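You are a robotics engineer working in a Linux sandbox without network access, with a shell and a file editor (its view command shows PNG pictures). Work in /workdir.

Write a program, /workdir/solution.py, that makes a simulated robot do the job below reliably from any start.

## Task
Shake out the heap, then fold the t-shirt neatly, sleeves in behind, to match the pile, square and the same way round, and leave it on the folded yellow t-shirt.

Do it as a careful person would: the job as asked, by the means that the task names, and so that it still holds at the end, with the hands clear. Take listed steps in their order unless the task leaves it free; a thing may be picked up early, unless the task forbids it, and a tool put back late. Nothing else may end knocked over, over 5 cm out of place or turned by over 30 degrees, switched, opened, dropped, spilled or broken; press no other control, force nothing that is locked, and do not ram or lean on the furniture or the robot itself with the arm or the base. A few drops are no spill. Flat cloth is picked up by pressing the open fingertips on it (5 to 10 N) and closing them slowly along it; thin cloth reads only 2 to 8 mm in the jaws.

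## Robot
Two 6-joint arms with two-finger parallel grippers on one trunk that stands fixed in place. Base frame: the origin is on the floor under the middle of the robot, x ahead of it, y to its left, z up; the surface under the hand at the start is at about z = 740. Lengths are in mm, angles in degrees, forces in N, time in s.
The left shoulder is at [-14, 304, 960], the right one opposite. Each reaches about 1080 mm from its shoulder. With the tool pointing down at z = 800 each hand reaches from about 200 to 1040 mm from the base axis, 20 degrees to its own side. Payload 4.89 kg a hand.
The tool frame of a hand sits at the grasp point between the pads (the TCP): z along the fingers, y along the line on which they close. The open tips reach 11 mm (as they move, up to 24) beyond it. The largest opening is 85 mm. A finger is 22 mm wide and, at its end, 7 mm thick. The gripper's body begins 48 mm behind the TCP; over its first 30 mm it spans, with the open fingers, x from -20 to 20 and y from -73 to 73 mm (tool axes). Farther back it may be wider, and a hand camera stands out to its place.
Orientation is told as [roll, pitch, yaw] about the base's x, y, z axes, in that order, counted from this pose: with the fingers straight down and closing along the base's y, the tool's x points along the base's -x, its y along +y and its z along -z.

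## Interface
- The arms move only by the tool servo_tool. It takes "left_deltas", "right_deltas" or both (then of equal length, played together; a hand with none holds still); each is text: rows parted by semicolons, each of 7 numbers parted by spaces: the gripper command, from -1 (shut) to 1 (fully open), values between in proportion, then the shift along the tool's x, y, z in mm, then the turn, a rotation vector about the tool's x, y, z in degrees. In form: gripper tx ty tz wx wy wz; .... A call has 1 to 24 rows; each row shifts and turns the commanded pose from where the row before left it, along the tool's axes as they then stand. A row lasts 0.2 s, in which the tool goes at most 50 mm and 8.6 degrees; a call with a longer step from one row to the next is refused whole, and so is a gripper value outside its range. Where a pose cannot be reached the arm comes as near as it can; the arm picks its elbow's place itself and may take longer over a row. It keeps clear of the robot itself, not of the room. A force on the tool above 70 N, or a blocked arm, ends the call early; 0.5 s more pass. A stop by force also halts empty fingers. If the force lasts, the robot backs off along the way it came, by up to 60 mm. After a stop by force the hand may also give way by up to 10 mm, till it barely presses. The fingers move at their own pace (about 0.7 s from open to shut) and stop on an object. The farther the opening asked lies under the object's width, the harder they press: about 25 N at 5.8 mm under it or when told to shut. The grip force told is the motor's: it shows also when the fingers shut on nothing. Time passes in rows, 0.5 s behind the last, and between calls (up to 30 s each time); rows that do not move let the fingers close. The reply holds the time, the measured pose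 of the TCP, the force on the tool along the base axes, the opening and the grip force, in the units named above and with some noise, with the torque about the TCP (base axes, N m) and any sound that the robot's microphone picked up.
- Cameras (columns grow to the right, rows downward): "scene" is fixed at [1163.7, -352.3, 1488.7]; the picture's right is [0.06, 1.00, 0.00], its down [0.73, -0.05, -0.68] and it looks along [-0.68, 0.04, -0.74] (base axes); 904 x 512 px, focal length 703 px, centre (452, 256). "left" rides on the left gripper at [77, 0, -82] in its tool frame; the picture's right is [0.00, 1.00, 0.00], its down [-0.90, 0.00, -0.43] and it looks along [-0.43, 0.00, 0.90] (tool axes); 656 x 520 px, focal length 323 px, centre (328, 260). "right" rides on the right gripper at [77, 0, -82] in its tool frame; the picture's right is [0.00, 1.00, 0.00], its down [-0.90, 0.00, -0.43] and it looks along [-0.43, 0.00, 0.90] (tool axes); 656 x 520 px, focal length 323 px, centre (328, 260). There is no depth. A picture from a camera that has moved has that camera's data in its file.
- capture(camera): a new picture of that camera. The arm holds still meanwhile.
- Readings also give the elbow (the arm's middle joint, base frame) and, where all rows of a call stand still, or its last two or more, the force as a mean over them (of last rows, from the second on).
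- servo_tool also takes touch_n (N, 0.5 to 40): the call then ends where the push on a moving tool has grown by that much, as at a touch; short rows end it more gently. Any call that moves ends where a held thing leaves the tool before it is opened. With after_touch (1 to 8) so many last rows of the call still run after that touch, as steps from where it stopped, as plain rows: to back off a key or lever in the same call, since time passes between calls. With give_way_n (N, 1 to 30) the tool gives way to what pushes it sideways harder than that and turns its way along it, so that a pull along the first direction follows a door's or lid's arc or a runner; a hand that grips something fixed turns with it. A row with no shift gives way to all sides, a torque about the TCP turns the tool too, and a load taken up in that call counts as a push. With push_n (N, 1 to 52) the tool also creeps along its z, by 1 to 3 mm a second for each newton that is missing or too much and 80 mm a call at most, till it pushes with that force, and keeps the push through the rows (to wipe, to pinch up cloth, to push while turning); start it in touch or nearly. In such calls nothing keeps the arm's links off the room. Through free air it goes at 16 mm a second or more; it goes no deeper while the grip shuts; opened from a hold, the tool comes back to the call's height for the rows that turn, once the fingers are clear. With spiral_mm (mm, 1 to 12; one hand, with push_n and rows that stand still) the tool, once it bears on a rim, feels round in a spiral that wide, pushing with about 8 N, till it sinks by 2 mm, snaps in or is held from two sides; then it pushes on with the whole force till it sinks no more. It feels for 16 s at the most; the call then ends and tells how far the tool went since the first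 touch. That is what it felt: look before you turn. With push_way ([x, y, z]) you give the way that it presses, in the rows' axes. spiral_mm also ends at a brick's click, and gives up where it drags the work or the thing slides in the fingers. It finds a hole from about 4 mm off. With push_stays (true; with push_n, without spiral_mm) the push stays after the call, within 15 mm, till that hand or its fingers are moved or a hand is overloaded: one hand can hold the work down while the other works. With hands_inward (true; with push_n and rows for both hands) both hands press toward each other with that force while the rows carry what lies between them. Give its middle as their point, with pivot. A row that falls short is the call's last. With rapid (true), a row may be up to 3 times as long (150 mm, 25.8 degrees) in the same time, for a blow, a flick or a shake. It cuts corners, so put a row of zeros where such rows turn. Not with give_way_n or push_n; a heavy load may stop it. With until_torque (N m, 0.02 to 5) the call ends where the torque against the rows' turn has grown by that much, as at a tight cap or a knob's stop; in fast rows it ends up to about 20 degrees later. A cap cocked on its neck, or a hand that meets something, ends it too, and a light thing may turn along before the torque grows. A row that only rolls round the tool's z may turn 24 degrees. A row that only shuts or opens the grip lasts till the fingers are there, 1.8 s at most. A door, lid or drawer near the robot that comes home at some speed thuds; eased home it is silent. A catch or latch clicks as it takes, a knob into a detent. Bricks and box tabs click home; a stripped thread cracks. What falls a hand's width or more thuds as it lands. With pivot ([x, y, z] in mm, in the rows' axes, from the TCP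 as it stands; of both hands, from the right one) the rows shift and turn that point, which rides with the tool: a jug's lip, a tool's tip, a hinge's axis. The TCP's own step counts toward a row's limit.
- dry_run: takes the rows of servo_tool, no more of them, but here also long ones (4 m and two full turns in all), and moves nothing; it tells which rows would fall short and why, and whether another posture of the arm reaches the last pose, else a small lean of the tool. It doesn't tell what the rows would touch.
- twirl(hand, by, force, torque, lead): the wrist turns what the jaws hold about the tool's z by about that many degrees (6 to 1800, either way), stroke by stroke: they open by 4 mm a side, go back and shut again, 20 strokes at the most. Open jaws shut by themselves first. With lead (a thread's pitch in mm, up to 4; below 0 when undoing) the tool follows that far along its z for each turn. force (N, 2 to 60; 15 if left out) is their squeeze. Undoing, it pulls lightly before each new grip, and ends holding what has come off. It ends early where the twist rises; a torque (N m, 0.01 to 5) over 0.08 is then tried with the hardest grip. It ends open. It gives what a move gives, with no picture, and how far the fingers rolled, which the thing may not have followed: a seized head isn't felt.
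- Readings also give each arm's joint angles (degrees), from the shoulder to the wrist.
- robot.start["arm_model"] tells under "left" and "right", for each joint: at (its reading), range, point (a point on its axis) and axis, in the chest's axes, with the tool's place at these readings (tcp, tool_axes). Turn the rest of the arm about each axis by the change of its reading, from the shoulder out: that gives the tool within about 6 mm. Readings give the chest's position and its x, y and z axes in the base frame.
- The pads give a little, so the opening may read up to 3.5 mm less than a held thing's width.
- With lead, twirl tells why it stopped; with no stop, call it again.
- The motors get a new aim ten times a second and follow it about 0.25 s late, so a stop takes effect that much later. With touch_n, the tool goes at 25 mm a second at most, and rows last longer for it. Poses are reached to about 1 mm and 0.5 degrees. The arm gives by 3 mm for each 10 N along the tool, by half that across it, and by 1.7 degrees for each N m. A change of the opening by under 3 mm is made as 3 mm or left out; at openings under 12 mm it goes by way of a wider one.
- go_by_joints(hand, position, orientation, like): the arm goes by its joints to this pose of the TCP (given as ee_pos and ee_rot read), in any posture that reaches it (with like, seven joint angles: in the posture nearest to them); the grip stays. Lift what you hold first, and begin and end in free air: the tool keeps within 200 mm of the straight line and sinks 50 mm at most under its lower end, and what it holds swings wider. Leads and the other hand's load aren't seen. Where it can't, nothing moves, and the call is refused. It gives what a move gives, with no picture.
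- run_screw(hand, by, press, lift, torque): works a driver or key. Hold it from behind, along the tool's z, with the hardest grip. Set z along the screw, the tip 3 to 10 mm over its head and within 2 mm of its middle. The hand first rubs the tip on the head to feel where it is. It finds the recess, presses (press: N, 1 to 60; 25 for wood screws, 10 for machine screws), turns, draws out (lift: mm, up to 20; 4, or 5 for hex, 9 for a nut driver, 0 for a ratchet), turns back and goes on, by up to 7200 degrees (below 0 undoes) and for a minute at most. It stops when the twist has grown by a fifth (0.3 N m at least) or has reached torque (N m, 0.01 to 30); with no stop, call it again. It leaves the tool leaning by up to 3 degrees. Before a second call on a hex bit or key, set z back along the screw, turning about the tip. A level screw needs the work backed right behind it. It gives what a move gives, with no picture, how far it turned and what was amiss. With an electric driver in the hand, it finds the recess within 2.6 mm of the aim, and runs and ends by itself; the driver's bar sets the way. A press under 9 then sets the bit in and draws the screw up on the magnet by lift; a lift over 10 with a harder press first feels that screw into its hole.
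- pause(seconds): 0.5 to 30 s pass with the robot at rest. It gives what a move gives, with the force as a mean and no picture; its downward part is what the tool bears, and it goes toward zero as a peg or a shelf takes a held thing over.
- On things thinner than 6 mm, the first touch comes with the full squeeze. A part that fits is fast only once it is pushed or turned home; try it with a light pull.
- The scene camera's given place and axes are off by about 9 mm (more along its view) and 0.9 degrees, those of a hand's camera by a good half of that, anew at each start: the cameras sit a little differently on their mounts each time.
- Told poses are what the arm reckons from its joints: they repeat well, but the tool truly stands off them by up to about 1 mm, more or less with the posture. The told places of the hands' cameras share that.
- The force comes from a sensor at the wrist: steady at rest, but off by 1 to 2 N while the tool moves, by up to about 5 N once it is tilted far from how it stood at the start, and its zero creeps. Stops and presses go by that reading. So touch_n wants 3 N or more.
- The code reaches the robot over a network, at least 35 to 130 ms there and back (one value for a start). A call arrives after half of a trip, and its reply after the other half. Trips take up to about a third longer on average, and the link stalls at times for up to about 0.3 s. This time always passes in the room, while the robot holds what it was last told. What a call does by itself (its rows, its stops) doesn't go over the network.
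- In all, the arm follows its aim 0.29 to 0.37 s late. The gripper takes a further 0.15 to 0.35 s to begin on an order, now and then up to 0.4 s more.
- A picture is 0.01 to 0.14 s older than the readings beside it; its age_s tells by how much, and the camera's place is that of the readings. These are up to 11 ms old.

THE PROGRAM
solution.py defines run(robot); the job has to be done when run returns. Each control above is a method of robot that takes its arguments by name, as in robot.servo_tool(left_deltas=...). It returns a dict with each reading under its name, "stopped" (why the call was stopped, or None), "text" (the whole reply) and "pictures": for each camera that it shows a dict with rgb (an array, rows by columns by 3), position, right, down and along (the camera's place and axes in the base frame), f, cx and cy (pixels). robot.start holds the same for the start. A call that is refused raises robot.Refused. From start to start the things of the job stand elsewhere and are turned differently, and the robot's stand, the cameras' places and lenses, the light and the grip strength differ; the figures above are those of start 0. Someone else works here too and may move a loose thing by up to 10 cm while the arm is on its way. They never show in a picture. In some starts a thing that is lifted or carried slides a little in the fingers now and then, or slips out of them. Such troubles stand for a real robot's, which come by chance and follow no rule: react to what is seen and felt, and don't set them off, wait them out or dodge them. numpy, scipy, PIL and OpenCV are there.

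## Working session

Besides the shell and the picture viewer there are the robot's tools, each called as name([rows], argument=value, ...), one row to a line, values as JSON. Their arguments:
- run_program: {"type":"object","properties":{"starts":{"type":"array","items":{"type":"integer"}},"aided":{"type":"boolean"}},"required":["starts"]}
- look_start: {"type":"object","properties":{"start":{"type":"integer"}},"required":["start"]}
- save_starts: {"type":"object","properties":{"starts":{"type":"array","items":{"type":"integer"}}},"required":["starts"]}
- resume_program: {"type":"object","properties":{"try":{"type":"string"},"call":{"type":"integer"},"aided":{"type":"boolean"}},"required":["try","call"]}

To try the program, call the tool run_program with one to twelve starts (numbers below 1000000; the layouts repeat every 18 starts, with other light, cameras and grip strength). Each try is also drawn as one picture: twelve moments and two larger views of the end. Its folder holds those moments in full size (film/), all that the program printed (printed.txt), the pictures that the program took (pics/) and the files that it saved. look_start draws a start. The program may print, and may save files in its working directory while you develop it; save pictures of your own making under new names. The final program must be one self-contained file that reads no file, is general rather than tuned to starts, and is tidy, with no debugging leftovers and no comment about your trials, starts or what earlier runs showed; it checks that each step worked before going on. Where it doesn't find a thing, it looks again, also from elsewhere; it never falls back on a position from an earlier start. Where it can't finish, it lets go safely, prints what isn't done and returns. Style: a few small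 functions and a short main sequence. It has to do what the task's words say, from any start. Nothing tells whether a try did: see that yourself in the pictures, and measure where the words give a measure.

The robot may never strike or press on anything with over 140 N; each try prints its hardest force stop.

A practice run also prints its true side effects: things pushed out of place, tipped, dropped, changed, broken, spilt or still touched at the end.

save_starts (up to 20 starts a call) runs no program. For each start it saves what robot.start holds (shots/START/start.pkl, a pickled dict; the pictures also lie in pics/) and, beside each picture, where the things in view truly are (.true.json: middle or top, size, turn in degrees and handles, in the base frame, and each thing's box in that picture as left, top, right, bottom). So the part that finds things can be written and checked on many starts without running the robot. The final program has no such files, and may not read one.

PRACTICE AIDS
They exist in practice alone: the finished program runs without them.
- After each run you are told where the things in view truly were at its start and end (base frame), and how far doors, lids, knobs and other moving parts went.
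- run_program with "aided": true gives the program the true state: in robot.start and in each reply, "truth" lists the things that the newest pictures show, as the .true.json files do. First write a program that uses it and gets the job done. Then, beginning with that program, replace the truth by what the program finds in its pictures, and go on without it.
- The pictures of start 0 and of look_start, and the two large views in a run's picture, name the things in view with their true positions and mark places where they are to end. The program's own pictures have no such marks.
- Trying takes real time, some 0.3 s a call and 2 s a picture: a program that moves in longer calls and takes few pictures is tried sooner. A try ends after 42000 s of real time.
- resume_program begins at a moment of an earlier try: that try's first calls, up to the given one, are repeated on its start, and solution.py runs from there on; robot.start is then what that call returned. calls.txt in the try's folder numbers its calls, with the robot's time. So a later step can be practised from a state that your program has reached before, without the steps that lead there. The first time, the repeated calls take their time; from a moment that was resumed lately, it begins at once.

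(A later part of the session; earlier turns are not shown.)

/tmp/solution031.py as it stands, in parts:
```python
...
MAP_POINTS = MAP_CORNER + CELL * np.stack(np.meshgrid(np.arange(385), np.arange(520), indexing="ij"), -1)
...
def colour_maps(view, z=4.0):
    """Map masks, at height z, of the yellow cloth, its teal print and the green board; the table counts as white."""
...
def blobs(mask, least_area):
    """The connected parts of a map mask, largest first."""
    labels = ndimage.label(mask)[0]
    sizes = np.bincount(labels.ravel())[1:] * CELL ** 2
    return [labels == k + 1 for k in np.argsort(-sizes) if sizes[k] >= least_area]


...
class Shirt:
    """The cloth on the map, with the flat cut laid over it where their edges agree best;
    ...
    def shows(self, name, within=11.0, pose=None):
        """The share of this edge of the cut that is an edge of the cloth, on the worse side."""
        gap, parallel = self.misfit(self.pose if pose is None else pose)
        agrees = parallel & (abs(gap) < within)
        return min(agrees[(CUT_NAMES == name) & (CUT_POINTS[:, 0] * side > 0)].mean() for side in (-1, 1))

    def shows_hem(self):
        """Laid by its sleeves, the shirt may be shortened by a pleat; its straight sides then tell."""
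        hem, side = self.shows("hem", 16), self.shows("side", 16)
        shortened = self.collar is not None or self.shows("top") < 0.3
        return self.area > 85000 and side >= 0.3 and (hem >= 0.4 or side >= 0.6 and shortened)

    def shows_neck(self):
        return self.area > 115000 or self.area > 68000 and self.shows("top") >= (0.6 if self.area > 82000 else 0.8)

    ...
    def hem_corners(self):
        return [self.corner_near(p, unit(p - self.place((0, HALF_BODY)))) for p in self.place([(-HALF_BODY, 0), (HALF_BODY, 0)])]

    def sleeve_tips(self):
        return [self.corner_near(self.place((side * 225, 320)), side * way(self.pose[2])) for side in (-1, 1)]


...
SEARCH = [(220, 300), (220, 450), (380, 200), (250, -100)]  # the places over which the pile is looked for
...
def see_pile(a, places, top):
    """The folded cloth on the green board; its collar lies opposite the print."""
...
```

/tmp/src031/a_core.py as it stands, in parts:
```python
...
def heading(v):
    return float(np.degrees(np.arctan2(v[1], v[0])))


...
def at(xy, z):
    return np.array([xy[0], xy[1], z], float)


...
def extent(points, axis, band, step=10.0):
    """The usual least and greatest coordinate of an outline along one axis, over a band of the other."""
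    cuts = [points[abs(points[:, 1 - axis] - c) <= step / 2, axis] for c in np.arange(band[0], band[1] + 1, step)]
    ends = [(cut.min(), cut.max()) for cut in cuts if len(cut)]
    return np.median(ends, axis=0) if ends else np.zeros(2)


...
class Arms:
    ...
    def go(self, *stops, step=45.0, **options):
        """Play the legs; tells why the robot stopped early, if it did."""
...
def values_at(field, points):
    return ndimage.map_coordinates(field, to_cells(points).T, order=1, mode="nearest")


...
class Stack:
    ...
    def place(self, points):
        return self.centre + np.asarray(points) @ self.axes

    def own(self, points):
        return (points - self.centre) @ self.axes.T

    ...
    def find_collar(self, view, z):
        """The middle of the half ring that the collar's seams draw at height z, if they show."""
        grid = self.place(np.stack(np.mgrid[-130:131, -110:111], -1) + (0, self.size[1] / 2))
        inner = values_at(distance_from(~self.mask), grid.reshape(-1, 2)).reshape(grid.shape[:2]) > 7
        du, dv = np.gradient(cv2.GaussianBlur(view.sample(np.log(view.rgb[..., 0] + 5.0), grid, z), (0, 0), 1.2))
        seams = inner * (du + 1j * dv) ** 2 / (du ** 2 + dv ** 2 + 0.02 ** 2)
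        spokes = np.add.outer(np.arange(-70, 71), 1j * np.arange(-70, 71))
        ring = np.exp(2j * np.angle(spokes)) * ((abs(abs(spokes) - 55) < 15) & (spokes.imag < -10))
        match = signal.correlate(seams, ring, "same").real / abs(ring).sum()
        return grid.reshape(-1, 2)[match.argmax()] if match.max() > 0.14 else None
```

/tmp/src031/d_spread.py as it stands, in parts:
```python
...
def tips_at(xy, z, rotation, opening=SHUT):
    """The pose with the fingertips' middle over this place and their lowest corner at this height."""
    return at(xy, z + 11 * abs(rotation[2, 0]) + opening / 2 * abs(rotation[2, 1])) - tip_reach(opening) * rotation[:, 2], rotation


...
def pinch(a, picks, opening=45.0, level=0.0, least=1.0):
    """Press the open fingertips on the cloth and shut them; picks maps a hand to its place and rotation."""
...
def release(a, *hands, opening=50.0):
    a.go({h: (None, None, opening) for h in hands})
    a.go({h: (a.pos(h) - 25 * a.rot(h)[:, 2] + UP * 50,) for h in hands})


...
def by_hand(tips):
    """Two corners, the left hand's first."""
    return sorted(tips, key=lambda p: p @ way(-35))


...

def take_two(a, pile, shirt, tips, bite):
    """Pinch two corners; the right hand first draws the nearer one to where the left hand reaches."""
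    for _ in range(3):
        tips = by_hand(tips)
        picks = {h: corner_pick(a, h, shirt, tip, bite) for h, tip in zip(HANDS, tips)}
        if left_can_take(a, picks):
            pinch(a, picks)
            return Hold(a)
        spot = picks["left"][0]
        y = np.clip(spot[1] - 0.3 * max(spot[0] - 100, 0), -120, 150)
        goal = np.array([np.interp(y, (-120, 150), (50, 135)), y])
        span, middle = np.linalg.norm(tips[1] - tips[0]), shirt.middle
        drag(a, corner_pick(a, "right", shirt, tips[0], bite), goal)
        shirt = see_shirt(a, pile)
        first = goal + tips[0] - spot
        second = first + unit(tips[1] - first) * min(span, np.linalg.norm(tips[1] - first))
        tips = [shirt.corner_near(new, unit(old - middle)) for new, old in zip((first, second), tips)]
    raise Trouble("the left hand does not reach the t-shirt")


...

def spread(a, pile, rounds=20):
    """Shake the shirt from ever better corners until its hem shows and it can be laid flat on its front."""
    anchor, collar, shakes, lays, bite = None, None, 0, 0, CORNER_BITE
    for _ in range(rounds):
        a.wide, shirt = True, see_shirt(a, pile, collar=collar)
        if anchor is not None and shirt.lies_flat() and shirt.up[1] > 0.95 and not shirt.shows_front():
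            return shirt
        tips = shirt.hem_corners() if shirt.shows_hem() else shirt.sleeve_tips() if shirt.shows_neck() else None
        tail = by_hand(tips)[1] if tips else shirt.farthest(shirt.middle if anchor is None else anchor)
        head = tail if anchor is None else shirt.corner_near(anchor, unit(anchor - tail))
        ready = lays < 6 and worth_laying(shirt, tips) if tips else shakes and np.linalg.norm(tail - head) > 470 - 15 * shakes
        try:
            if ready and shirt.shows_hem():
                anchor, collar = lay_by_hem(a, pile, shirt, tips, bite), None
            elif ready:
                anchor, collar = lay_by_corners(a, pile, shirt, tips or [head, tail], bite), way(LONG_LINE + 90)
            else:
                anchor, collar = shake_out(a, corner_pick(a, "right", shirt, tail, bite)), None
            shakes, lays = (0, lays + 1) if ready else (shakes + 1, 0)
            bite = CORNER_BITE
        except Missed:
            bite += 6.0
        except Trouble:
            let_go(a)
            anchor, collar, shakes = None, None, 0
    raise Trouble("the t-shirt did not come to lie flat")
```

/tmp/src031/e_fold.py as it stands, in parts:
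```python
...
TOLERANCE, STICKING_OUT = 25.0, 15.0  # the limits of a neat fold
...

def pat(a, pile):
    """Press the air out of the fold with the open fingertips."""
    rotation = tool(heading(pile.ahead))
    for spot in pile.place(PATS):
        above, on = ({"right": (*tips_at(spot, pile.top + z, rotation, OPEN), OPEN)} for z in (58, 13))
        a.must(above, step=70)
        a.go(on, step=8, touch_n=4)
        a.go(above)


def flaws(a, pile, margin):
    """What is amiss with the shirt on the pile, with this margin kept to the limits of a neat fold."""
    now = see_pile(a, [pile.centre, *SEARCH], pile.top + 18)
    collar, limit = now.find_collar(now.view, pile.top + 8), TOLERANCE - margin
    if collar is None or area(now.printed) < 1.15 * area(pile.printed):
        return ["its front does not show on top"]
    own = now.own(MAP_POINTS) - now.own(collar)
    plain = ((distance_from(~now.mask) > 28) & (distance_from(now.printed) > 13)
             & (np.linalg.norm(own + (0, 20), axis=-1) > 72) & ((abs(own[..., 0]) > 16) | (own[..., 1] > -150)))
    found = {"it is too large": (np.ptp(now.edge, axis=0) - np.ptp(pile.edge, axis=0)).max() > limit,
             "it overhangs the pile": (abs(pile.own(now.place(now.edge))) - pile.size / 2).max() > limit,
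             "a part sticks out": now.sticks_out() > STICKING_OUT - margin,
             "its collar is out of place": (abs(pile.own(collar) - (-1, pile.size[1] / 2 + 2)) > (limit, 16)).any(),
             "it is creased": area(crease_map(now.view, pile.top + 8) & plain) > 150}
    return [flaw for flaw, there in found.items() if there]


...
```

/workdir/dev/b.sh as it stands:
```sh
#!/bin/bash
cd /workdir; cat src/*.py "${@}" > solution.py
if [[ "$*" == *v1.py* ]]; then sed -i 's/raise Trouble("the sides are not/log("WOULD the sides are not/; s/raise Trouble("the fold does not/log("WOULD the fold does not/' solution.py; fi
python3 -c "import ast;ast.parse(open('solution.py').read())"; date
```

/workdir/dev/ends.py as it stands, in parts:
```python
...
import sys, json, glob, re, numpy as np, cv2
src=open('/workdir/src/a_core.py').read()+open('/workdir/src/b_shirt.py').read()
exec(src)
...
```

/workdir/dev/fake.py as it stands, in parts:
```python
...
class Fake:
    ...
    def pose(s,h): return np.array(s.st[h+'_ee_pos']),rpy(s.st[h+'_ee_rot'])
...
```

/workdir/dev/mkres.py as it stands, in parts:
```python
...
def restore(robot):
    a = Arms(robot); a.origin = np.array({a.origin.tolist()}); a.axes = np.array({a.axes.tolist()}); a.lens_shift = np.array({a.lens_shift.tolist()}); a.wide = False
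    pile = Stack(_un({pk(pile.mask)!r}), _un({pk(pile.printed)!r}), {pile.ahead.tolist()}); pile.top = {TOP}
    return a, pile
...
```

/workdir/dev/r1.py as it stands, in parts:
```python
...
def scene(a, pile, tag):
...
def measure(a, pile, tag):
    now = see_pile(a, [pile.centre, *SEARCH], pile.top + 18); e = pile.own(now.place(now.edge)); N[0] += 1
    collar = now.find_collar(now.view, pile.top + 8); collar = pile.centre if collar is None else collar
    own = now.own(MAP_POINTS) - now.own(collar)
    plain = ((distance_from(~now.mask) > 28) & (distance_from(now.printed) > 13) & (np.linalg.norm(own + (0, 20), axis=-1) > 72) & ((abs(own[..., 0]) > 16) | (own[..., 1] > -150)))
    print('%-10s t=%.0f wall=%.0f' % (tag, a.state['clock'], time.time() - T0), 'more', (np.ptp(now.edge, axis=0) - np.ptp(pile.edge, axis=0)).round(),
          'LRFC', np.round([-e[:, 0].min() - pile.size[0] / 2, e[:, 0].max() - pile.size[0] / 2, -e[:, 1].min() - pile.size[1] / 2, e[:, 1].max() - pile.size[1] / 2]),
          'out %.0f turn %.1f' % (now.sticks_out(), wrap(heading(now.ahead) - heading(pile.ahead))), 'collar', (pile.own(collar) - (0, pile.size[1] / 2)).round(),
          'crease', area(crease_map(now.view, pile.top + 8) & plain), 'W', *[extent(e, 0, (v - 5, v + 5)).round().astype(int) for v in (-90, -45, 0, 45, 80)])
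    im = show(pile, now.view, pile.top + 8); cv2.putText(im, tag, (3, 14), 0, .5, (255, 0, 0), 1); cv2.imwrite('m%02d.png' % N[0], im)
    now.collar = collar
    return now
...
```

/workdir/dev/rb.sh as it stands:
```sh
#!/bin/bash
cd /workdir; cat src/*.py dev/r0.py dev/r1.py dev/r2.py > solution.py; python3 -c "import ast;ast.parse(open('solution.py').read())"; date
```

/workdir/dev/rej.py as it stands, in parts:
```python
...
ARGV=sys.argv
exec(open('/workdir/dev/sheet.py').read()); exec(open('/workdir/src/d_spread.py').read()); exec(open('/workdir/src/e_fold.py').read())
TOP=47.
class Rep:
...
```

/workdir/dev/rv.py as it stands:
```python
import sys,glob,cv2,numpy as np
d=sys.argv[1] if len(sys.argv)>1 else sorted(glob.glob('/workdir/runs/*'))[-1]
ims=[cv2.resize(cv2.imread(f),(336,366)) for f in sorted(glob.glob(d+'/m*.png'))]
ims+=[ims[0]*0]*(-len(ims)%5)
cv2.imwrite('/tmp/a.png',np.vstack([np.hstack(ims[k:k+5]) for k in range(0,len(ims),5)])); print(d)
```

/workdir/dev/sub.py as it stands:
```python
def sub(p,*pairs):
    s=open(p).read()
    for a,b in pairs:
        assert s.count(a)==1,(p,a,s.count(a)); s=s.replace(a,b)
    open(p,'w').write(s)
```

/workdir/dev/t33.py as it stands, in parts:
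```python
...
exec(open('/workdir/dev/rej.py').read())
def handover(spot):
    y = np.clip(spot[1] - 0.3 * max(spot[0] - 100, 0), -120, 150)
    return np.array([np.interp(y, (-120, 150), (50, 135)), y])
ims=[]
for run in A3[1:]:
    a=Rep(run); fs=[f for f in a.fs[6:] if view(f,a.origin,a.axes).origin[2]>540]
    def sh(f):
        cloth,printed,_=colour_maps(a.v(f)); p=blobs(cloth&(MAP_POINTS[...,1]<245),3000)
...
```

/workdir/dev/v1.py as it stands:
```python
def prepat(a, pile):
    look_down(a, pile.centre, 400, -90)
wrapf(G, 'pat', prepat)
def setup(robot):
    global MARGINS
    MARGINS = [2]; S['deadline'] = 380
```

```bash
cd /workdir; python3 - <<'EOF'
exec(open('dev/sub.py').read())
sub('src/a_core.py',("abs(abs(spokes) - 55) < 15","abs(abs(spokes) - 50) < 15"))
sub('src/e_fold.py',
('''def pat(a, pile):
''','''def see_on_pile(a, pile):
    """The shirt on the pile, and the middle of its collar if that shows."""
    now = see_pile(a, [pile.centre, *SEARCH], pile.top + 18)
    return now, now.find_collar(now.view, pile.top + 8)


def straighten(a, pile):
    """If the shirt lies wide or askew, set the back of its neck a little aside; that draws one shoulder in."""
    now, collar = see_on_pile(a, pile)
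    if collar is None:
        return
    edge, u = pile.own(now.place(now.edge)), pile.own(collar)[0]
    askew, v = extent(edge, 0, (60, 80)).mean() + u, extent(edge, 1, (u - 10, u + 10))[1] - 10
    if abs(askew) > TOLERANCE or np.ptp(edge[:, 0]) - pile.size[0] > TOLERANCE:
        spot, shift = pile.place((u, v)), -np.copysign(np.clip(0.6 * abs(askew), 15, 24), askew)
        rotation = a.pose("right", at(spot, pile.top + 90), heading(pile.ahead))[1]
        pinch(a, {"right": (spot, rotation)}, 30, pile.top + 6, least=0)
        a.go(*[{"right": tips_at(pile.place((u + du, v + dv)), pile.top + z, rotation)}
               for du, dv, z in ((0, -4, 47), (shift, -4, 47), (shift, -1, 10))], step=15)
        release(a, "right", opening=42)


def pat(a, pile):
'''),
('''    now = see_pile(a, [pile.centre, *SEARCH], pile.top + 18)
    collar, limit = now.find_collar(now.view, pile.top + 8), TOLERANCE - margin
''','''    (now, collar), limit = see_on_pile(a, pile), TOLERANCE - margin
'''),
("(-1, pile.size[1] / 2 + 2)","(-1, pile.size[1] / 2 - 2)"),
('''    pat(a, pile)
    amiss''','''    straighten(a, pile)
    pat(a, pile)
    amiss'''))
sub('src/d_spread.py',
('''def take_two(a, pile''','''def handover(spot):
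    """The place, within the left hand's reach, to which a corner is drawn from here."""
    y = np.clip(spot[1] - 0.3 * max(spot[0] - 100, 0), -120, 150)
    return np.array([np.interp(y, (-120, 150), (50, 135)), y])


def take_two(a, pile'''),
('''        spot = picks["left"][0]
        y = np.clip(spot[1] - 0.3 * max(spot[0] - 100, 0), -120, 150)
        goal = np.array([np.interp(y, (-120, 150), (50, 135)), y])
        span, middle = np.linalg.norm(tips[1] - tips[0]), shirt.middle
''','''        spot = picks["left"][0]
        goal, span, middle = handover(spot), np.linalg.norm(tips[1] - tips[0]), shirt.middle
'''),
('''def spread(a, pile''','''def in_the_way(shirt, tips):
    """Would the left hand's corner be drawn across the cloth, and push it toward the table's edge?"""
    tip = by_hand(tips)[0]
    path = np.linspace(tip, handover(tip), 50)
    return tip[0] > path[-1, 0] and np.linalg.norm(path[-1] - tip) * (values_at(shirt.depth, path) < -10).mean() > 100


def spread(a, pile'''),
('''        try:
            if ready and shirt.shows_hem():''','''        ready = ready and not in_the_way(shirt, tips or [head, tail])
        try:
            if ready and shirt.shows_hem():'''))
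EOF
cat > dev/r2.py <<'EOF'
def run(robot):
    a, pile = restore(robot); pile.top = 50
    straighten(a, pile); now = measure(a, pile, 'relaid'); scene(a, pile, 'end')
    pat(a, pile); now = measure(a, pile, 'patted'); scene(a, pile, 'end'); print(flaws(a, pile, 2))
EOF
sed -i '/^PARK = /d' dev/r1.py; dev/rb.sh; python3 dev/fake.py 1 | tail -3; python3 dev/sheet.py /tmp/b.png 8 0.3 runs/031_start59:513-2000
```

```text
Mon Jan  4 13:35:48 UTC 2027
patted     t=21 wall=1 more [-13. -14.] LRFC [ 18. -20. -23.  15.] out 1 turn -2.2 collar [   0. -113.] crease 0.0 W [-27  59] [-109   66] [-107   68] [-105   70] [-104   71]
      TRUE hem [[323, -181, -49], [400, 19, -49]] slv [[374, -180, -49], [352, 37, -49]] neck [[273, -60, -49]] corners [[325, -272, -49]] thick -30
['its front does not show on top']
```

resume_program(try="031_start55", call=176, aided=true)

```text
start 55: the program ran to its end; ended at 352 s after 28 calls; force stops 0; side effects: none; picture: runs/041_start55/film.png
truly, at the start (base frame, mm): yellow pile top [831.0, -301.0, 791.0], turned -126.0 degrees; yellow printed t-shirt middle [572.0, -533.0, 770.0], its own corners (two of the hem, then the upper outer ends) [[627.0, -577.0, 742.0], [584.0, -543.0, 741.0], [618.0, -435.0, 741.0], [561.0, -629.0, 741.0]], the middle of its top edge [529.0, -453.0, 744.0], 20% lying open
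truly, at the end (base frame, mm): yellow pile top [830.0, -300.0, 791.0], turned -126.0 degrees; yellow printed t-shirt middle [818.0, -305.0, 802.0], its own corners (two of the hem, then the upper outer ends) [[906.0, -351.0, 805.0], [887.0, -367.0, 799.0], [822.0, -330.0, 805.0], [838.0, -357.0, 812.0]], the middle of its top edge [905.0, -365.0, 807.0], 28% lying open; folded yellow t-shirt middle [823.0, -301.0, 780.0], turned -125.0 degrees; folded yellow t-shirt middle [840.0, -301.0, 759.0], turned -127.0 degrees; stock board middle [831.0, -301.0, 744.0], turned -126.0 degrees
relaid     t=329 wall=132 more [17.  2.] LRFC [ 1. 20. -3.  5.] out 3 turn -1.4 collar [ 2. -5.] crease 128.0 W [-92  89] [-91 106] [-92 111] [-93 111] [-89 105]
      PILE [-4.5  2.8] -126.0
      TRUE hem [[-5, 93, 15], [20, 88, 9]] slv [[23, 14, 15], [38, 41, 27]] neck [[7, 101, 18]] corners [[-86, -96, 22], [92, -80, 16], [100, 90, -3], [-82, 97, 0]] thick 39
patted     t=350 wall=228 more [18.  2.] LRFC [ 2. 21. -3.  5.] out 3 turn -0.8 collar [-0. -0.] crease 0.0 W [-91  89] [-92 108] [-92 112] [-93 111] [-90 103]
      PILE [-4.5  2.8] -126.0
      TRUE hem [[-6, 94, 15], [18, 88, 9]] slv [[25, 13, 15], [38, 42, 22]] neck [[6, 101, 17]] corners [[-85, -97, 22], [92, -81, 16], [102, 89, -6], [-84, 96, -1]] thick 36
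[]
```

```bash
cd /workdir; python3 dev/rv.py
```

```text
/workdir/runs/041_start55
```

View /tmp/a.png

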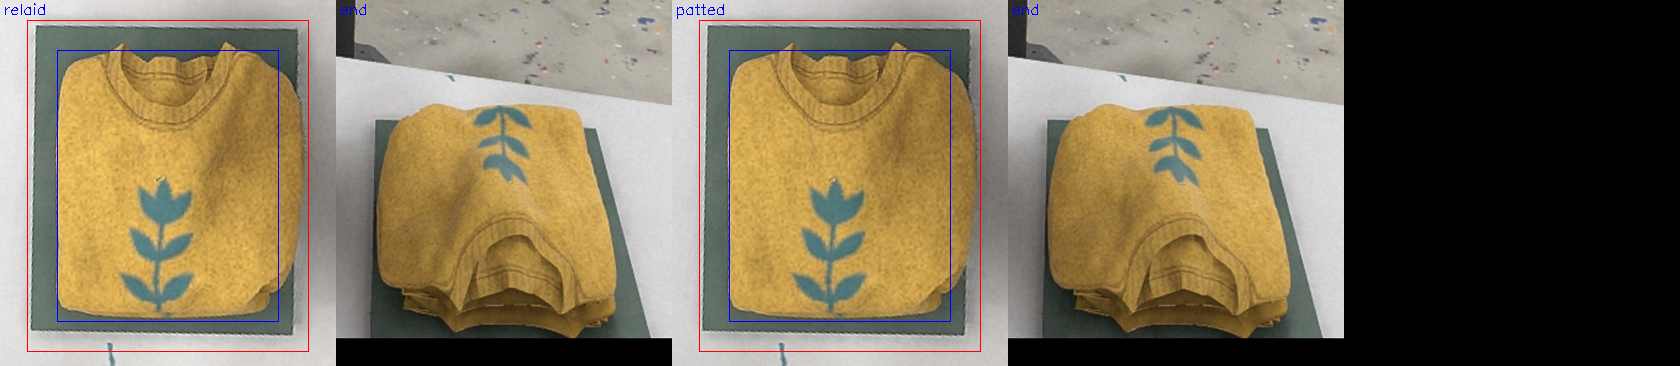

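View /tmp/b.png

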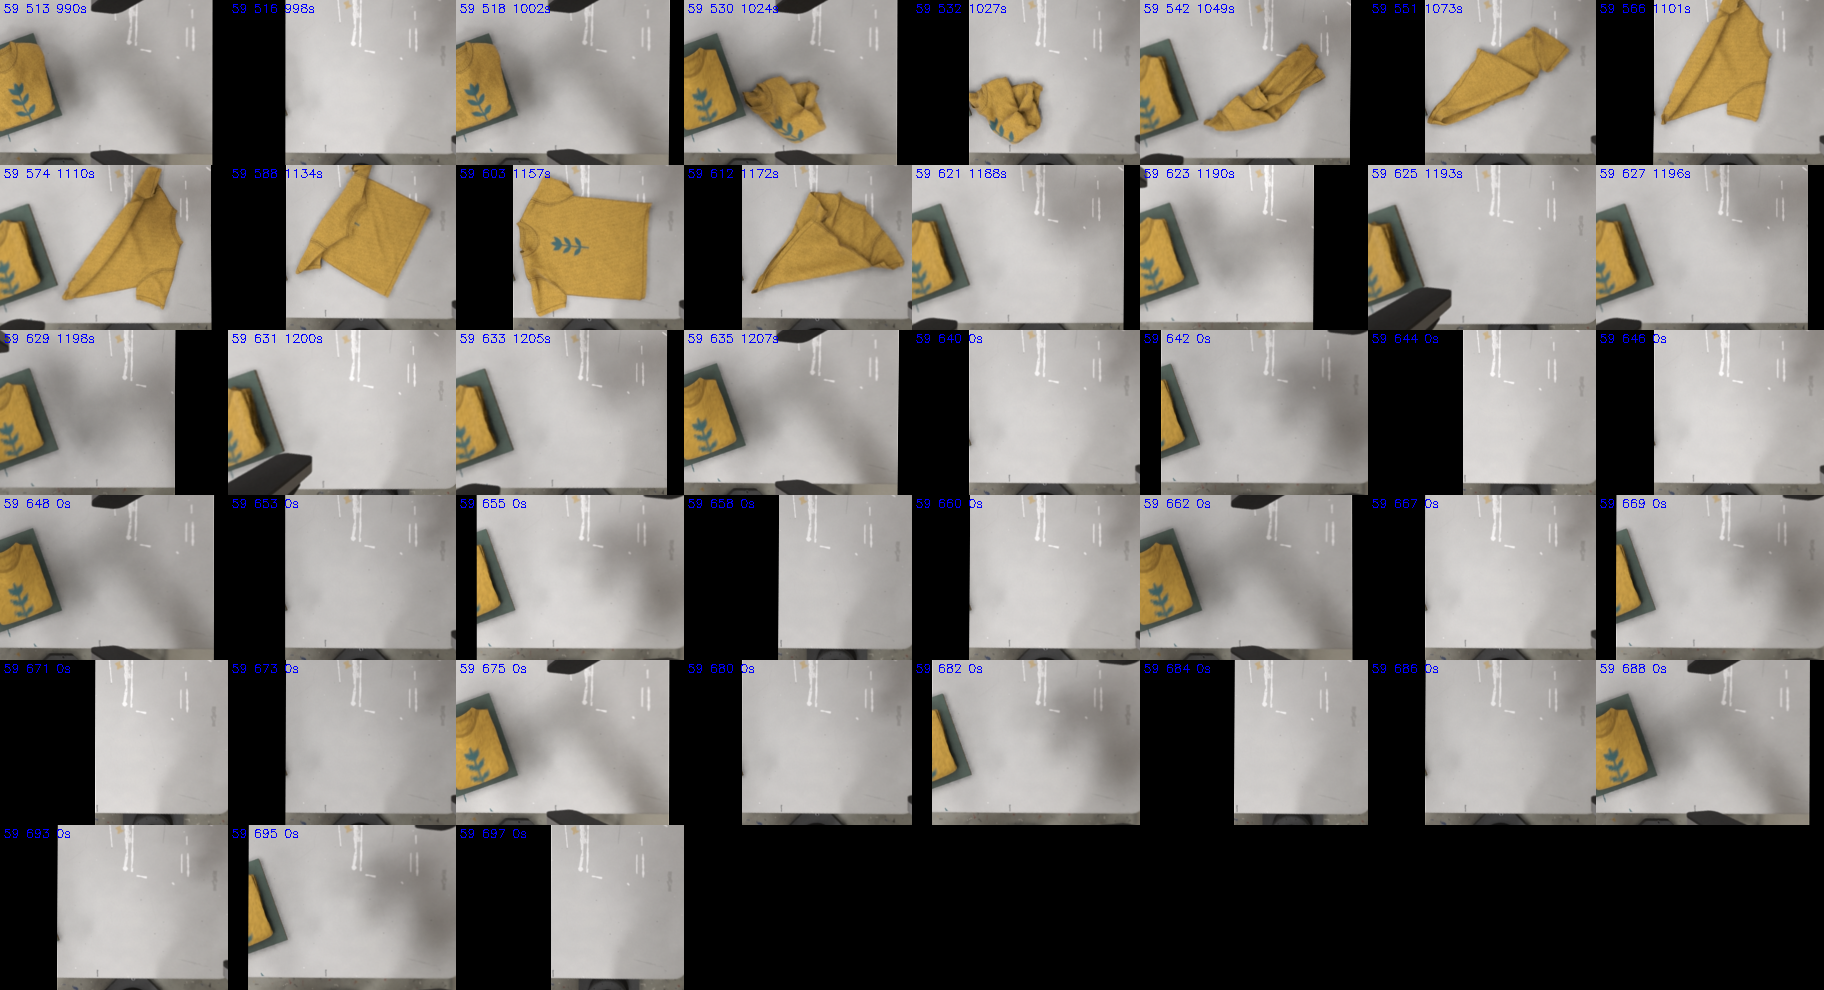

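```bash
cd /workdir; cat > /tmp/t.py <<'EOF'
import sys; sys.argv=['x']
exec(open('/workdir/dev/rej.py').read())
a=Rep('runs/031_start59')
for n in (612,603,588,566,551):
    cloth,pr,_=colour_maps(a.v('runs/031_start59/pics/%d_right.png'%n)); m=blobs(cloth&(MAP_POINTS[...,1]<245),3000)[0]; s=Shirt(m,pr,m,None)
    print(n,s.shows_hem(),s.shows_neck(),by_hand(s.sleeve_tips()),in_the_way(s,s.sleeve_tips()),by_hand(s.hem_corners()),in_the_way(s,s.hem_corners()))
EOF
python3 /tmp/t.py; dev/b.sh dev/hook.py dev/v1.py; python3 dev/fake.py 0 4 8 12; dev/b.sh; python3 -m pyflakes solution.py 2>&1 | head; awk 'length>135' solution.py | wc -l; diff /tmp/solution031.py solution.py
```

```text
612 False False [array([400.,  16.]), array([ 190., -310.])] True [array([100., 192.]), array([150., -38.])] False
603 True True [array([ 18., 142.]), array([484., 114.])] False [array([  78., -202.]), array([ 388., -226.])] False
588 True False [array([160., 190.]), array([552., -38.])] False [array([  84., -110.]), array([ 372., -250.])] False
566 False True [array([ 118., -108.]), array([574., -26.])] False [array([110., 198.]), array([296., 128.])] False
551 False False [array([358.,  52.]), array([ 308., -210.])] True [array([134., 216.]), array([148.,  48.])] False
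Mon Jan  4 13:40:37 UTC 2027
== 0
The t-shirt is not neatly folded on the pile: its front does not show on top
== 4
The t-shirt is not neatly folded on the pile: its front does not show on top
== 8
The t-shirt is not neatly folded on the pile: its front does not show on top
== 12
The t-shirt is not neatly folded on the pile: its front does not show on top
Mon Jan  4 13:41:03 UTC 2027
python3.13: No module named pyflakes
0
330c330
<         ring = np.exp(2j * np.angle(spokes)) * ((abs(abs(spokes) - 55) < 15) & (spokes.imag < -10))
---
>         ring = np.exp(2j * np.angle(spokes)) * ((abs(abs(spokes) - 50) < 15) & (spokes.imag < -10))
720a721,726
> def handover(spot):
>     """The place, within the left hand's reach, to which a corner is drawn from here."""
>     y = np.clip(spot[1] - 0.3 * max(spot[0] - 100, 0), -120, 150)
>     return np.array([np.interp(y, (-120, 150), (50, 135)), y])
> 
> 
730,732c736
<         y = np.clip(spot[1] - 0.3 * max(spot[0] - 100, 0), -120, 150)
<         goal = np.array([np.interp(y, (-120, 150), (50, 135)), y])
<         span, middle = np.linalg.norm(tips[1] - tips[0]), shirt.middle
---
>         goal, span, middle = handover(spot), np.linalg.norm(tips[1] - tips[0]), shirt.middle
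797a802,808
> def in_the_way(shirt, tips):
>     """Would the left hand's corner be drawn across the cloth, and push it toward the table's edge?"""
>     tip = by_hand(tips)[0]
>     path = np.linspace(tip, handover(tip), 50)
>     return tip[0] > path[-1, 0] and np.linalg.norm(path[-1] - tip) * (values_at(shirt.depth, path) < -10).mean() > 100
> 
> 
808a820
>         ready = ready and not in_the_way(shirt, tips or [head, tail])
1032a1045,1066
> def see_on_pile(a, pile):
>     """The shirt on the pile, and the middle of its collar if that shows."""
>     now = see_pile(a, [pile.centre, *SEARCH], pile.top + 18)
>     return now, now.find_collar(now.view, pile.top + 8)
> 
> 
> def straighten(a, pile):
>     """If the shirt lies wide or askew, set the back of its neck a little aside; that draws one shoulder in."""
>     now, collar = see_on_pile(a, pile)
>     if collar is None:
>         return
>     edge, u = pile.own(now.place(now.edge)), pile.own(collar)[0]
>     askew, v = extent(edge, 0, (60, 80)).mean() + u, extent(edge, 1, (u - 10, u + 10))[1] - 10
>     if abs(askew) > TOLERANCE or np.ptp(edge[:, 0]) - pile.size[0] > TOLERANCE:
>         spot, shift = pile.place((u, v)), -np.copysign(np.clip(0.6 * abs(askew), 15, 24), askew)
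>         rotation = a.pose("right", at(spot, pile.top + 90), heading(pile.ahead))[1]
>         pinch(a, {"right": (spot, rotation)}, 30, pile.top + 6, least=0)
>         a.go(*[{"right": tips_at(pile.place((u + du, v + dv)), pile.top + z, rotation)}
>                for du, dv, z in ((0, -4, 47), (shift, -4, 47), (shift, -1, 10))], step=15)
>         release(a, "right", opening=42)
> 
> 
1045,1046c1079
<     now = see_pile(a, [pile.centre, *SEARCH], pile.top + 18)
<     collar, limit = now.find_collar(now.view, pile.top + 8), TOLERANCE - margin
---
>     (now, collar), limit = see_on_pile(a, pile), TOLERANCE - margin
1055c1088
<              "its collar is out of place": (abs(pile.own(collar) - (-1, pile.size[1] / 2 + 2)) > (limit, 16)).any(),
---
>              "its collar is out of place": (abs(pile.own(collar) - (-1, pile.size[1] / 2 - 2)) > (limit, 16)).any(),
1084a1118
>     straighten(a, pile)
```

run_program(starts=[60,61,62,63,64,65,66,67,68,69,70,71])

```text
start 60: the program ran to its end; ended at 345 s after 194 calls; force stops 0; side effects: none; picture: runs/042_start60/film.png
truly, at the start (base frame, mm): yellow pile top [870.0, -299.0, 791.0], turned -159.0 degrees; yellow printed t-shirt middle [572.0, -533.0, 770.0], its own corners (two of the hem, then the upper outer ends) [[627.0, -577.0, 742.0], [584.0, -543.0, 741.0], [618.0, -435.0, 741.0], [561.0, -629.0, 741.0]], the middle of its top edge [529.0, -453.0, 744.0], 20% lying open
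truly, at the end (base frame, mm): yellow pile top [870.0, -299.0, 791.0], turned -159.0 degrees; yellow printed t-shirt middle [866.0, -290.0, 803.0], its own corners (two of the hem, then the upper outer ends) [[913.0, -357.0, 801.0], [861.0, -365.0, 807.0], [850.0, -342.0, 803.0], [891.0, -324.0, 806.0]], the middle of its top edge [911.0, -391.0, 792.0], 27% lying open; folded yellow t-shirt middle [864.0, -296.0, 780.0], turned -158.0 degrees; folded yellow t-shirt middle [874.0, -300.0, 759.0], turned -160.0 degrees; stock board middle [870.0, -299.0, 744.0], turned -159.0 degrees

start 61: the program ran to its end; ended at 485 s after 260 calls; force stops 0; side effects: none; picture: runs/042_start61/film.png
truly, at the start (base frame, mm): yellow pile top [842.0, -306.0, 791.0], turned -152.0 degrees; yellow printed t-shirt middle [572.0, -533.0, 770.0], its own corners (two of the hem, then the upper outer ends) [[627.0, -577.0, 742.0], [584.0, -543.0, 741.0], [618.0, -435.0, 741.0], [561.0, -629.0, 741.0]], the middle of its top edge [529.0, -453.0, 744.0], 20% lying open
truly, at the end (base frame, mm): yellow pile top [842.0, -306.0, 791.0], turned -152.0 degrees; yellow printed t-shirt middle [832.0, -298.0, 803.0], its own corners (two of the hem, then the upper outer ends) [[874.0, -358.0, 801.0], [843.0, -372.0, 803.0], [814.0, -380.0, 802.0], [855.0, -318.0, 799.0]], the middle of its top edge [898.0, -390.0, 792.0], 28% lying open; folded yellow t-shirt middle [835.0, -303.0, 780.0], turned -151.0 degrees; folded yellow t-shirt middle [843.0, -309.0, 759.0], turned -154.0 degrees; stock board middle [842.0, -306.0, 744.0], turned -152.0 degrees

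start 62: the program ran to its end; ended at 477 s after 246 calls; force stops 0; side effects: none; picture: runs/042_start62/film.png
truly, at the start (base frame, mm): yellow pile top [824.0, -273.0, 791.0], turned -143.0 degrees; yellow printed t-shirt middle [572.0, -533.0, 770.0], its own corners (two of the hem, then the upper outer ends) [[627.0, -577.0, 742.0], [584.0, -543.0, 741.0], [618.0, -436.0, 741.0], [561.0, -629.0, 741.0]], the middle of its top edge [529.0, -453.0, 744.0], 20% lying open; folded yellow t-shirt middle [817.0, -272.0, 780.0], turned -141.0 degrees; folded yellow t-shirt middle [822.0, -281.0, 759.0], turned -144.0 degrees
truly, at the end (base frame, mm): yellow pile top [824.0, -273.0, 791.0], turned -143.0 degrees; yellow printed t-shirt middle [812.0, -268.0, 803.0], its own corners (two of the hem, then the upper outer ends) [[863.0, -315.0, 802.0], [836.0, -342.0, 804.0], [845.0, -330.0, 797.0], [833.0, -323.0, 816.0]], the middle of its top edge [889.0, -344.0, 792.0], 28% lying open; folded yellow t-shirt middle [817.0, -272.0, 780.0], turned -141.0 degrees; folded yellow t-shirt middle [822.0, -281.0, 759.0], turned -144.0 degrees; stock board middle [824.0, -273.0, 744.0], turned -143.0 degrees

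start 63: the program ran to its end; ended at 467 s after 246 calls; force stops 0; side effects: none; picture: runs/042_start63/film.png
truly, at the start (base frame, mm): yellow pile top [835.0, -258.0, 791.0], turned -141.0 degrees; yellow printed t-shirt middle [572.0, -533.0, 770.0], its own corners (two of the hem, then the upper outer ends) [[627.0, -577.0, 742.0], [584.0, -543.0, 741.0], [618.0, -435.0, 741.0], [561.0, -629.0, 741.0]], the middle of its top edge [529.0, -453.0, 744.0], 20% lying open; folded yellow t-shirt middle [828.0, -257.0, 780.0], turned -139.0 degrees
truly, at the end (base frame, mm): yellow pile top [835.0, -258.0, 791.0], turned -141.0 degrees; yellow printed t-shirt middle [822.0, -254.0, 803.0], its own corners (two of the hem, then the upper outer ends) [[849.0, -309.0, 798.0], [863.0, -341.0, 796.0], [840.0, -293.0, 807.0], [877.0, -240.0, 801.0]], the middle of its top edge [888.0, -339.0, 792.0], 27% lying open; folded yellow t-shirt middle [828.0, -257.0, 780.0], turned -139.0 degrees; folded yellow t-shirt middle [834.0, -265.0, 759.0], turned -142.0 degrees; stock board middle [835.0, -258.0, 744.0], turned -141.0 degrees

start 64: the program ran to its end; ended at 572 s after 294 calls; force stops 0; side effects: none; picture: runs/042_start64/film.png
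truly, at the start (base frame, mm): yellow pile top [836.0, -278.0, 791.0], turned -122.0 degrees; yellow printed t-shirt middle [572.0, -533.0, 770.0], its own corners (two of the hem, then the upper outer ends) [[627.0, -577.0, 742.0], [584.0, -543.0, 741.0], [618.0, -435.0, 741.0], [561.0, -629.0, 741.0]], the middle of its top edge [529.0, -453.0, 744.0], 20% lying open
truly, at the end (base frame, mm): yellow pile top [823.0, -283.0, 791.0], turned -122.0 degrees; yellow printed t-shirt middle [811.0, -286.0, 803.0], its own corners (two of the hem, then the upper outer ends) [[868.0, -301.0, 799.0], [854.0, -355.0, 798.0], [840.0, -391.0, 792.0], [866.0, -253.0, 800.0]], the middle of its top edge [920.0, -340.0, 788.0], 29% lying open; folded yellow t-shirt middle [816.0, -285.0, 780.0], turned -121.0 degrees; folded yellow t-shirt middle [832.0, -283.0, 759.0], turned -124.0 degrees; stock board middle [823.0, -283.0, 744.0], turned -122.0 degrees

start 65: the program ran to its end; ended at 401 s after 222 calls; force stops 0; side effects: none; picture: runs/042_start65/film.png
truly, at the start (base frame, mm): yellow pile top [856.0, -297.0, 791.0], turned -130.0 degrees; yellow printed t-shirt middle [602.0, -528.0, 770.0], its own corners (two of the hem, then the upper outer ends) [[547.0, -483.0, 742.0], [590.0, -518.0, 741.0], [556.0, -625.0, 741.0], [613.0, -432.0, 741.0]], the middle of its top edge [644.0, -608.0, 744.0], 20% lying open; folded yellow t-shirt middle [849.0, -297.0, 780.0], turned -129.0 degrees
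truly, at the end (base frame, mm): yellow pile top [856.0, -297.0, 791.0], turned -130.0 degrees; yellow printed t-shirt middle [842.0, -295.0, 803.0], its own corners (two of the hem, then the upper outer ends) [[908.0, -331.0, 801.0], [894.0, -373.0, 797.0], [915.0, -325.0, 804.0], [877.0, -352.0, 810.0]], the middle of its top edge [921.0, -370.0, 792.0], 28% lying open; folded yellow t-shirt middle [849.0, -297.0, 780.0], turned -129.0 degrees; folded yellow t-shirt middle [864.0, -300.0, 759.0], turned -132.0 degrees; stock board middle [856.0, -297.0, 744.0], turned -130.0 degrees

start 66: the program ran to its end; ended at 1489 s after 745 calls; force stops 0; side effects: none; picture: runs/042_start66/film.png
truly, at the start (base frame, mm): yellow pile top [880.0, -293.0, 791.0], turned -148.0 degrees; yellow printed t-shirt middle [572.0, -533.0, 770.0], its own corners (two of the hem, then the upper outer ends) [[627.0, -577.0, 742.0], [584.0, -543.0, 741.0], [618.0, -435.0, 741.0], [561.0, -629.0, 741.0]], the middle of its top edge [529.0, -453.0, 744.0], 20% lying open
truly, at the end (base frame, mm): yellow pile top [879.0, -292.0, 791.0], turned -148.0 degrees; yellow printed t-shirt middle [875.0, -282.0, 803.0], its own corners (two of the hem, then the upper outer ends) [[914.0, -338.0, 814.0], [902.0, -379.0, 795.0], [850.0, -330.0, 799.0], [942.0, -289.0, 801.0]], the middle of its top edge [928.0, -379.0, 792.0], 28% lying open; folded yellow t-shirt middle [873.0, -290.0, 780.0], turned -147.0 degrees; folded yellow t-shirt middle [878.0, -299.0, 759.0], turned -150.0 degrees; stock board middle [880.0, -293.0, 744.0], turned -148.0 degrees

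start 67: the program ran to its end; ended at 349 s after 192 calls; force stops 0; side effects: none; picture: runs/042_start67/film.png
truly, at the start (base frame, mm): yellow pile top [831.0, -266.0, 791.0], turned -145.0 degrees; yellow printed t-shirt middle [602.0, -528.0, 770.0], its own corners (two of the hem, then the upper outer ends) [[547.0, -483.0, 742.0], [590.0, -518.0, 741.0], [556.0, -625.0, 741.0], [613.0, -432.0, 741.0]], the middle of its top edge [644.0, -608.0, 744.0], 20% lying open
truly, at the end (base frame, mm): yellow pile top [831.0, -266.0, 791.0], turned -145.0 degrees; yellow printed t-shirt middle [822.0, -260.0, 803.0], its own corners (two of the hem, then the upper outer ends) [[871.0, -323.0, 798.0], [829.0, -337.0, 808.0], [809.0, -320.0, 803.0], [853.0, -290.0, 801.0]], the middle of its top edge [897.0, -343.0, 801.0], 28% lying open; folded yellow t-shirt middle [824.0, -265.0, 780.0], turned -144.0 degrees; folded yellow t-shirt middle [829.0, -274.0, 759.0], turned -147.0 degrees; stock board middle [831.0, -266.0, 744.0], turned -145.0 degrees

start 68: the program ran to its end; ended at 422 s after 226 calls; force stops 0; side effects: none; picture: runs/042_start68/film.png
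truly, at the start (base frame, mm): yellow pile top [857.0, -277.0, 791.0], turned -152.0 degrees; yellow printed t-shirt middle [572.0, -533.0, 770.0], its own corners (two of the hem, then the upper outer ends) [[627.0, -577.0, 742.0], [584.0, -543.0, 741.0], [618.0, -435.0, 741.0], [561.0, -629.0, 741.0]], the middle of its top edge [529.0, -453.0, 744.0], 20% lying open
truly, at the end (base frame, mm): yellow pile top [857.0, -277.0, 791.0], turned -152.0 degrees; yellow printed t-shirt middle [853.0, -269.0, 804.0], its own corners (two of the hem, then the upper outer ends) [[943.0, -285.0, 801.0], [873.0, -349.0, 810.0], [800.0, -292.0, 807.0], [939.0, -282.0, 804.0]], the middle of its top edge [908.0, -370.0, 792.0], 28% lying open; folded yellow t-shirt middle [851.0, -275.0, 780.0], turned -151.0 degrees; folded yellow t-shirt middle [858.0, -281.0, 759.0], turned -154.0 degrees; stock board middle [857.0, -277.0, 744.0], turned -152.0 degrees

start 69: the program ran to its end; ended at 363 s after 192 calls; force stops 0; side effects: none; picture: runs/042_start69/film.png
truly, at the start (base frame, mm): yellow pile top [855.0, -288.0, 791.0], turned -115.0 degrees; yellow printed t-shirt middle [572.0, -533.0, 770.0], its own corners (two of the hem, then the upper outer ends) [[627.0, -577.0, 742.0], [584.0, -543.0, 741.0], [618.0, -435.0, 741.0], [561.0, -629.0, 741.0]], the middle of its top edge [529.0, -453.0, 744.0], 20% lying open
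truly, at the end (base frame, mm): yellow pile top [855.0, -288.0, 791.0], turned -115.0 degrees; yellow printed t-shirt middle [839.0, -293.0, 803.0], its own corners (two of the hem, then the upper outer ends) [[937.0, -300.0, 800.0], [893.0, -363.0, 795.0], [905.0, -332.0, 802.0], [862.0, -358.0, 806.0]], the middle of its top edge [951.0, -325.0, 801.0], 28% lying open; folded yellow t-shirt middle [848.0, -290.0, 780.0], turned -114.0 degrees; folded yellow t-shirt middle [860.0, -290.0, 759.0], turned -117.0 degrees; stock board middle [855.0, -288.0, 744.0], turned -115.0 degrees

start 70: the program ran to its end; ended at 402 s after 218 calls; force stops 0; side effects: none; picture: runs/042_start70/film.png
truly, at the start (base frame, mm): yellow pile top [799.0, -283.0, 791.0], turned -149.0 degrees; yellow printed t-shirt middle [572.0, -533.0, 770.0], its own corners (two of the hem, then the upper outer ends) [[627.0, -577.0, 742.0], [584.0, -543.0, 741.0], [618.0, -436.0, 741.0], [561.0, -629.0, 741.0]], the middle of its top edge [529.0, -453.0, 744.0], 20% lying open; folded yellow t-shirt middle [793.0, -281.0, 780.0], turned -148.0 degrees; folded yellow t-shirt middle [799.0, -288.0, 759.0], turned -151.0 degrees
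truly, at the end (base frame, mm): yellow pile top [799.0, -283.0, 791.0], turned -149.0 degrees; yellow printed t-shirt middle [789.0, -282.0, 803.0], its own corners (two of the hem, then the upper outer ends) [[828.0, -342.0, 801.0], [820.0, -377.0, 803.0], [860.0, -319.0, 803.0], [815.0, -336.0, 810.0]], the middle of its top edge [853.0, -371.0, 792.0], 27% lying open; folded yellow t-shirt middle [793.0, -281.0, 780.0], turned -148.0 degrees; folded yellow t-shirt middle [799.0, -288.0, 759.0], turned -151.0 degrees; stock board middle [799.0, -283.0, 744.0], turned -149.0 degrees

start 71: the program ran to its end; ended at 336 s after 186 calls; force stops 0; side effects: none; picture: runs/042_start71/film.png
truly, at the start (base frame, mm): yellow pile top [871.0, -308.0, 791.0], turned -146.0 degrees; yellow printed t-shirt middle [572.0, -533.0, 770.0], its own corners (two of the hem, then the upper outer ends) [[627.0, -577.0, 742.0], [584.0, -543.0, 741.0], [618.0, -435.0, 741.0], [561.0, -629.0, 741.0]], the middle of its top edge [529.0, -453.0, 744.0], 20% lying open
truly, at the end (base frame, mm): yellow pile top [871.0, -308.0, 791.0], turned -146.0 degrees; yellow printed t-shirt middle [857.0, -302.0, 804.0], its own corners (two of the hem, then the upper outer ends) [[899.0, -362.0, 805.0], [863.0, -374.0, 807.0], [864.0, -340.0, 803.0], [853.0, -357.0, 811.0]], the middle of its top edge [922.0, -391.0, 792.0], 28% lying open; folded yellow t-shirt middle [864.0, -307.0, 780.0], turned -145.0 degrees; folded yellow t-shirt middle [869.0, -315.0, 759.0], turned -148.0 degrees; stock board middle [871.0, -308.0, 744.0], turned -146.0 degrees
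```

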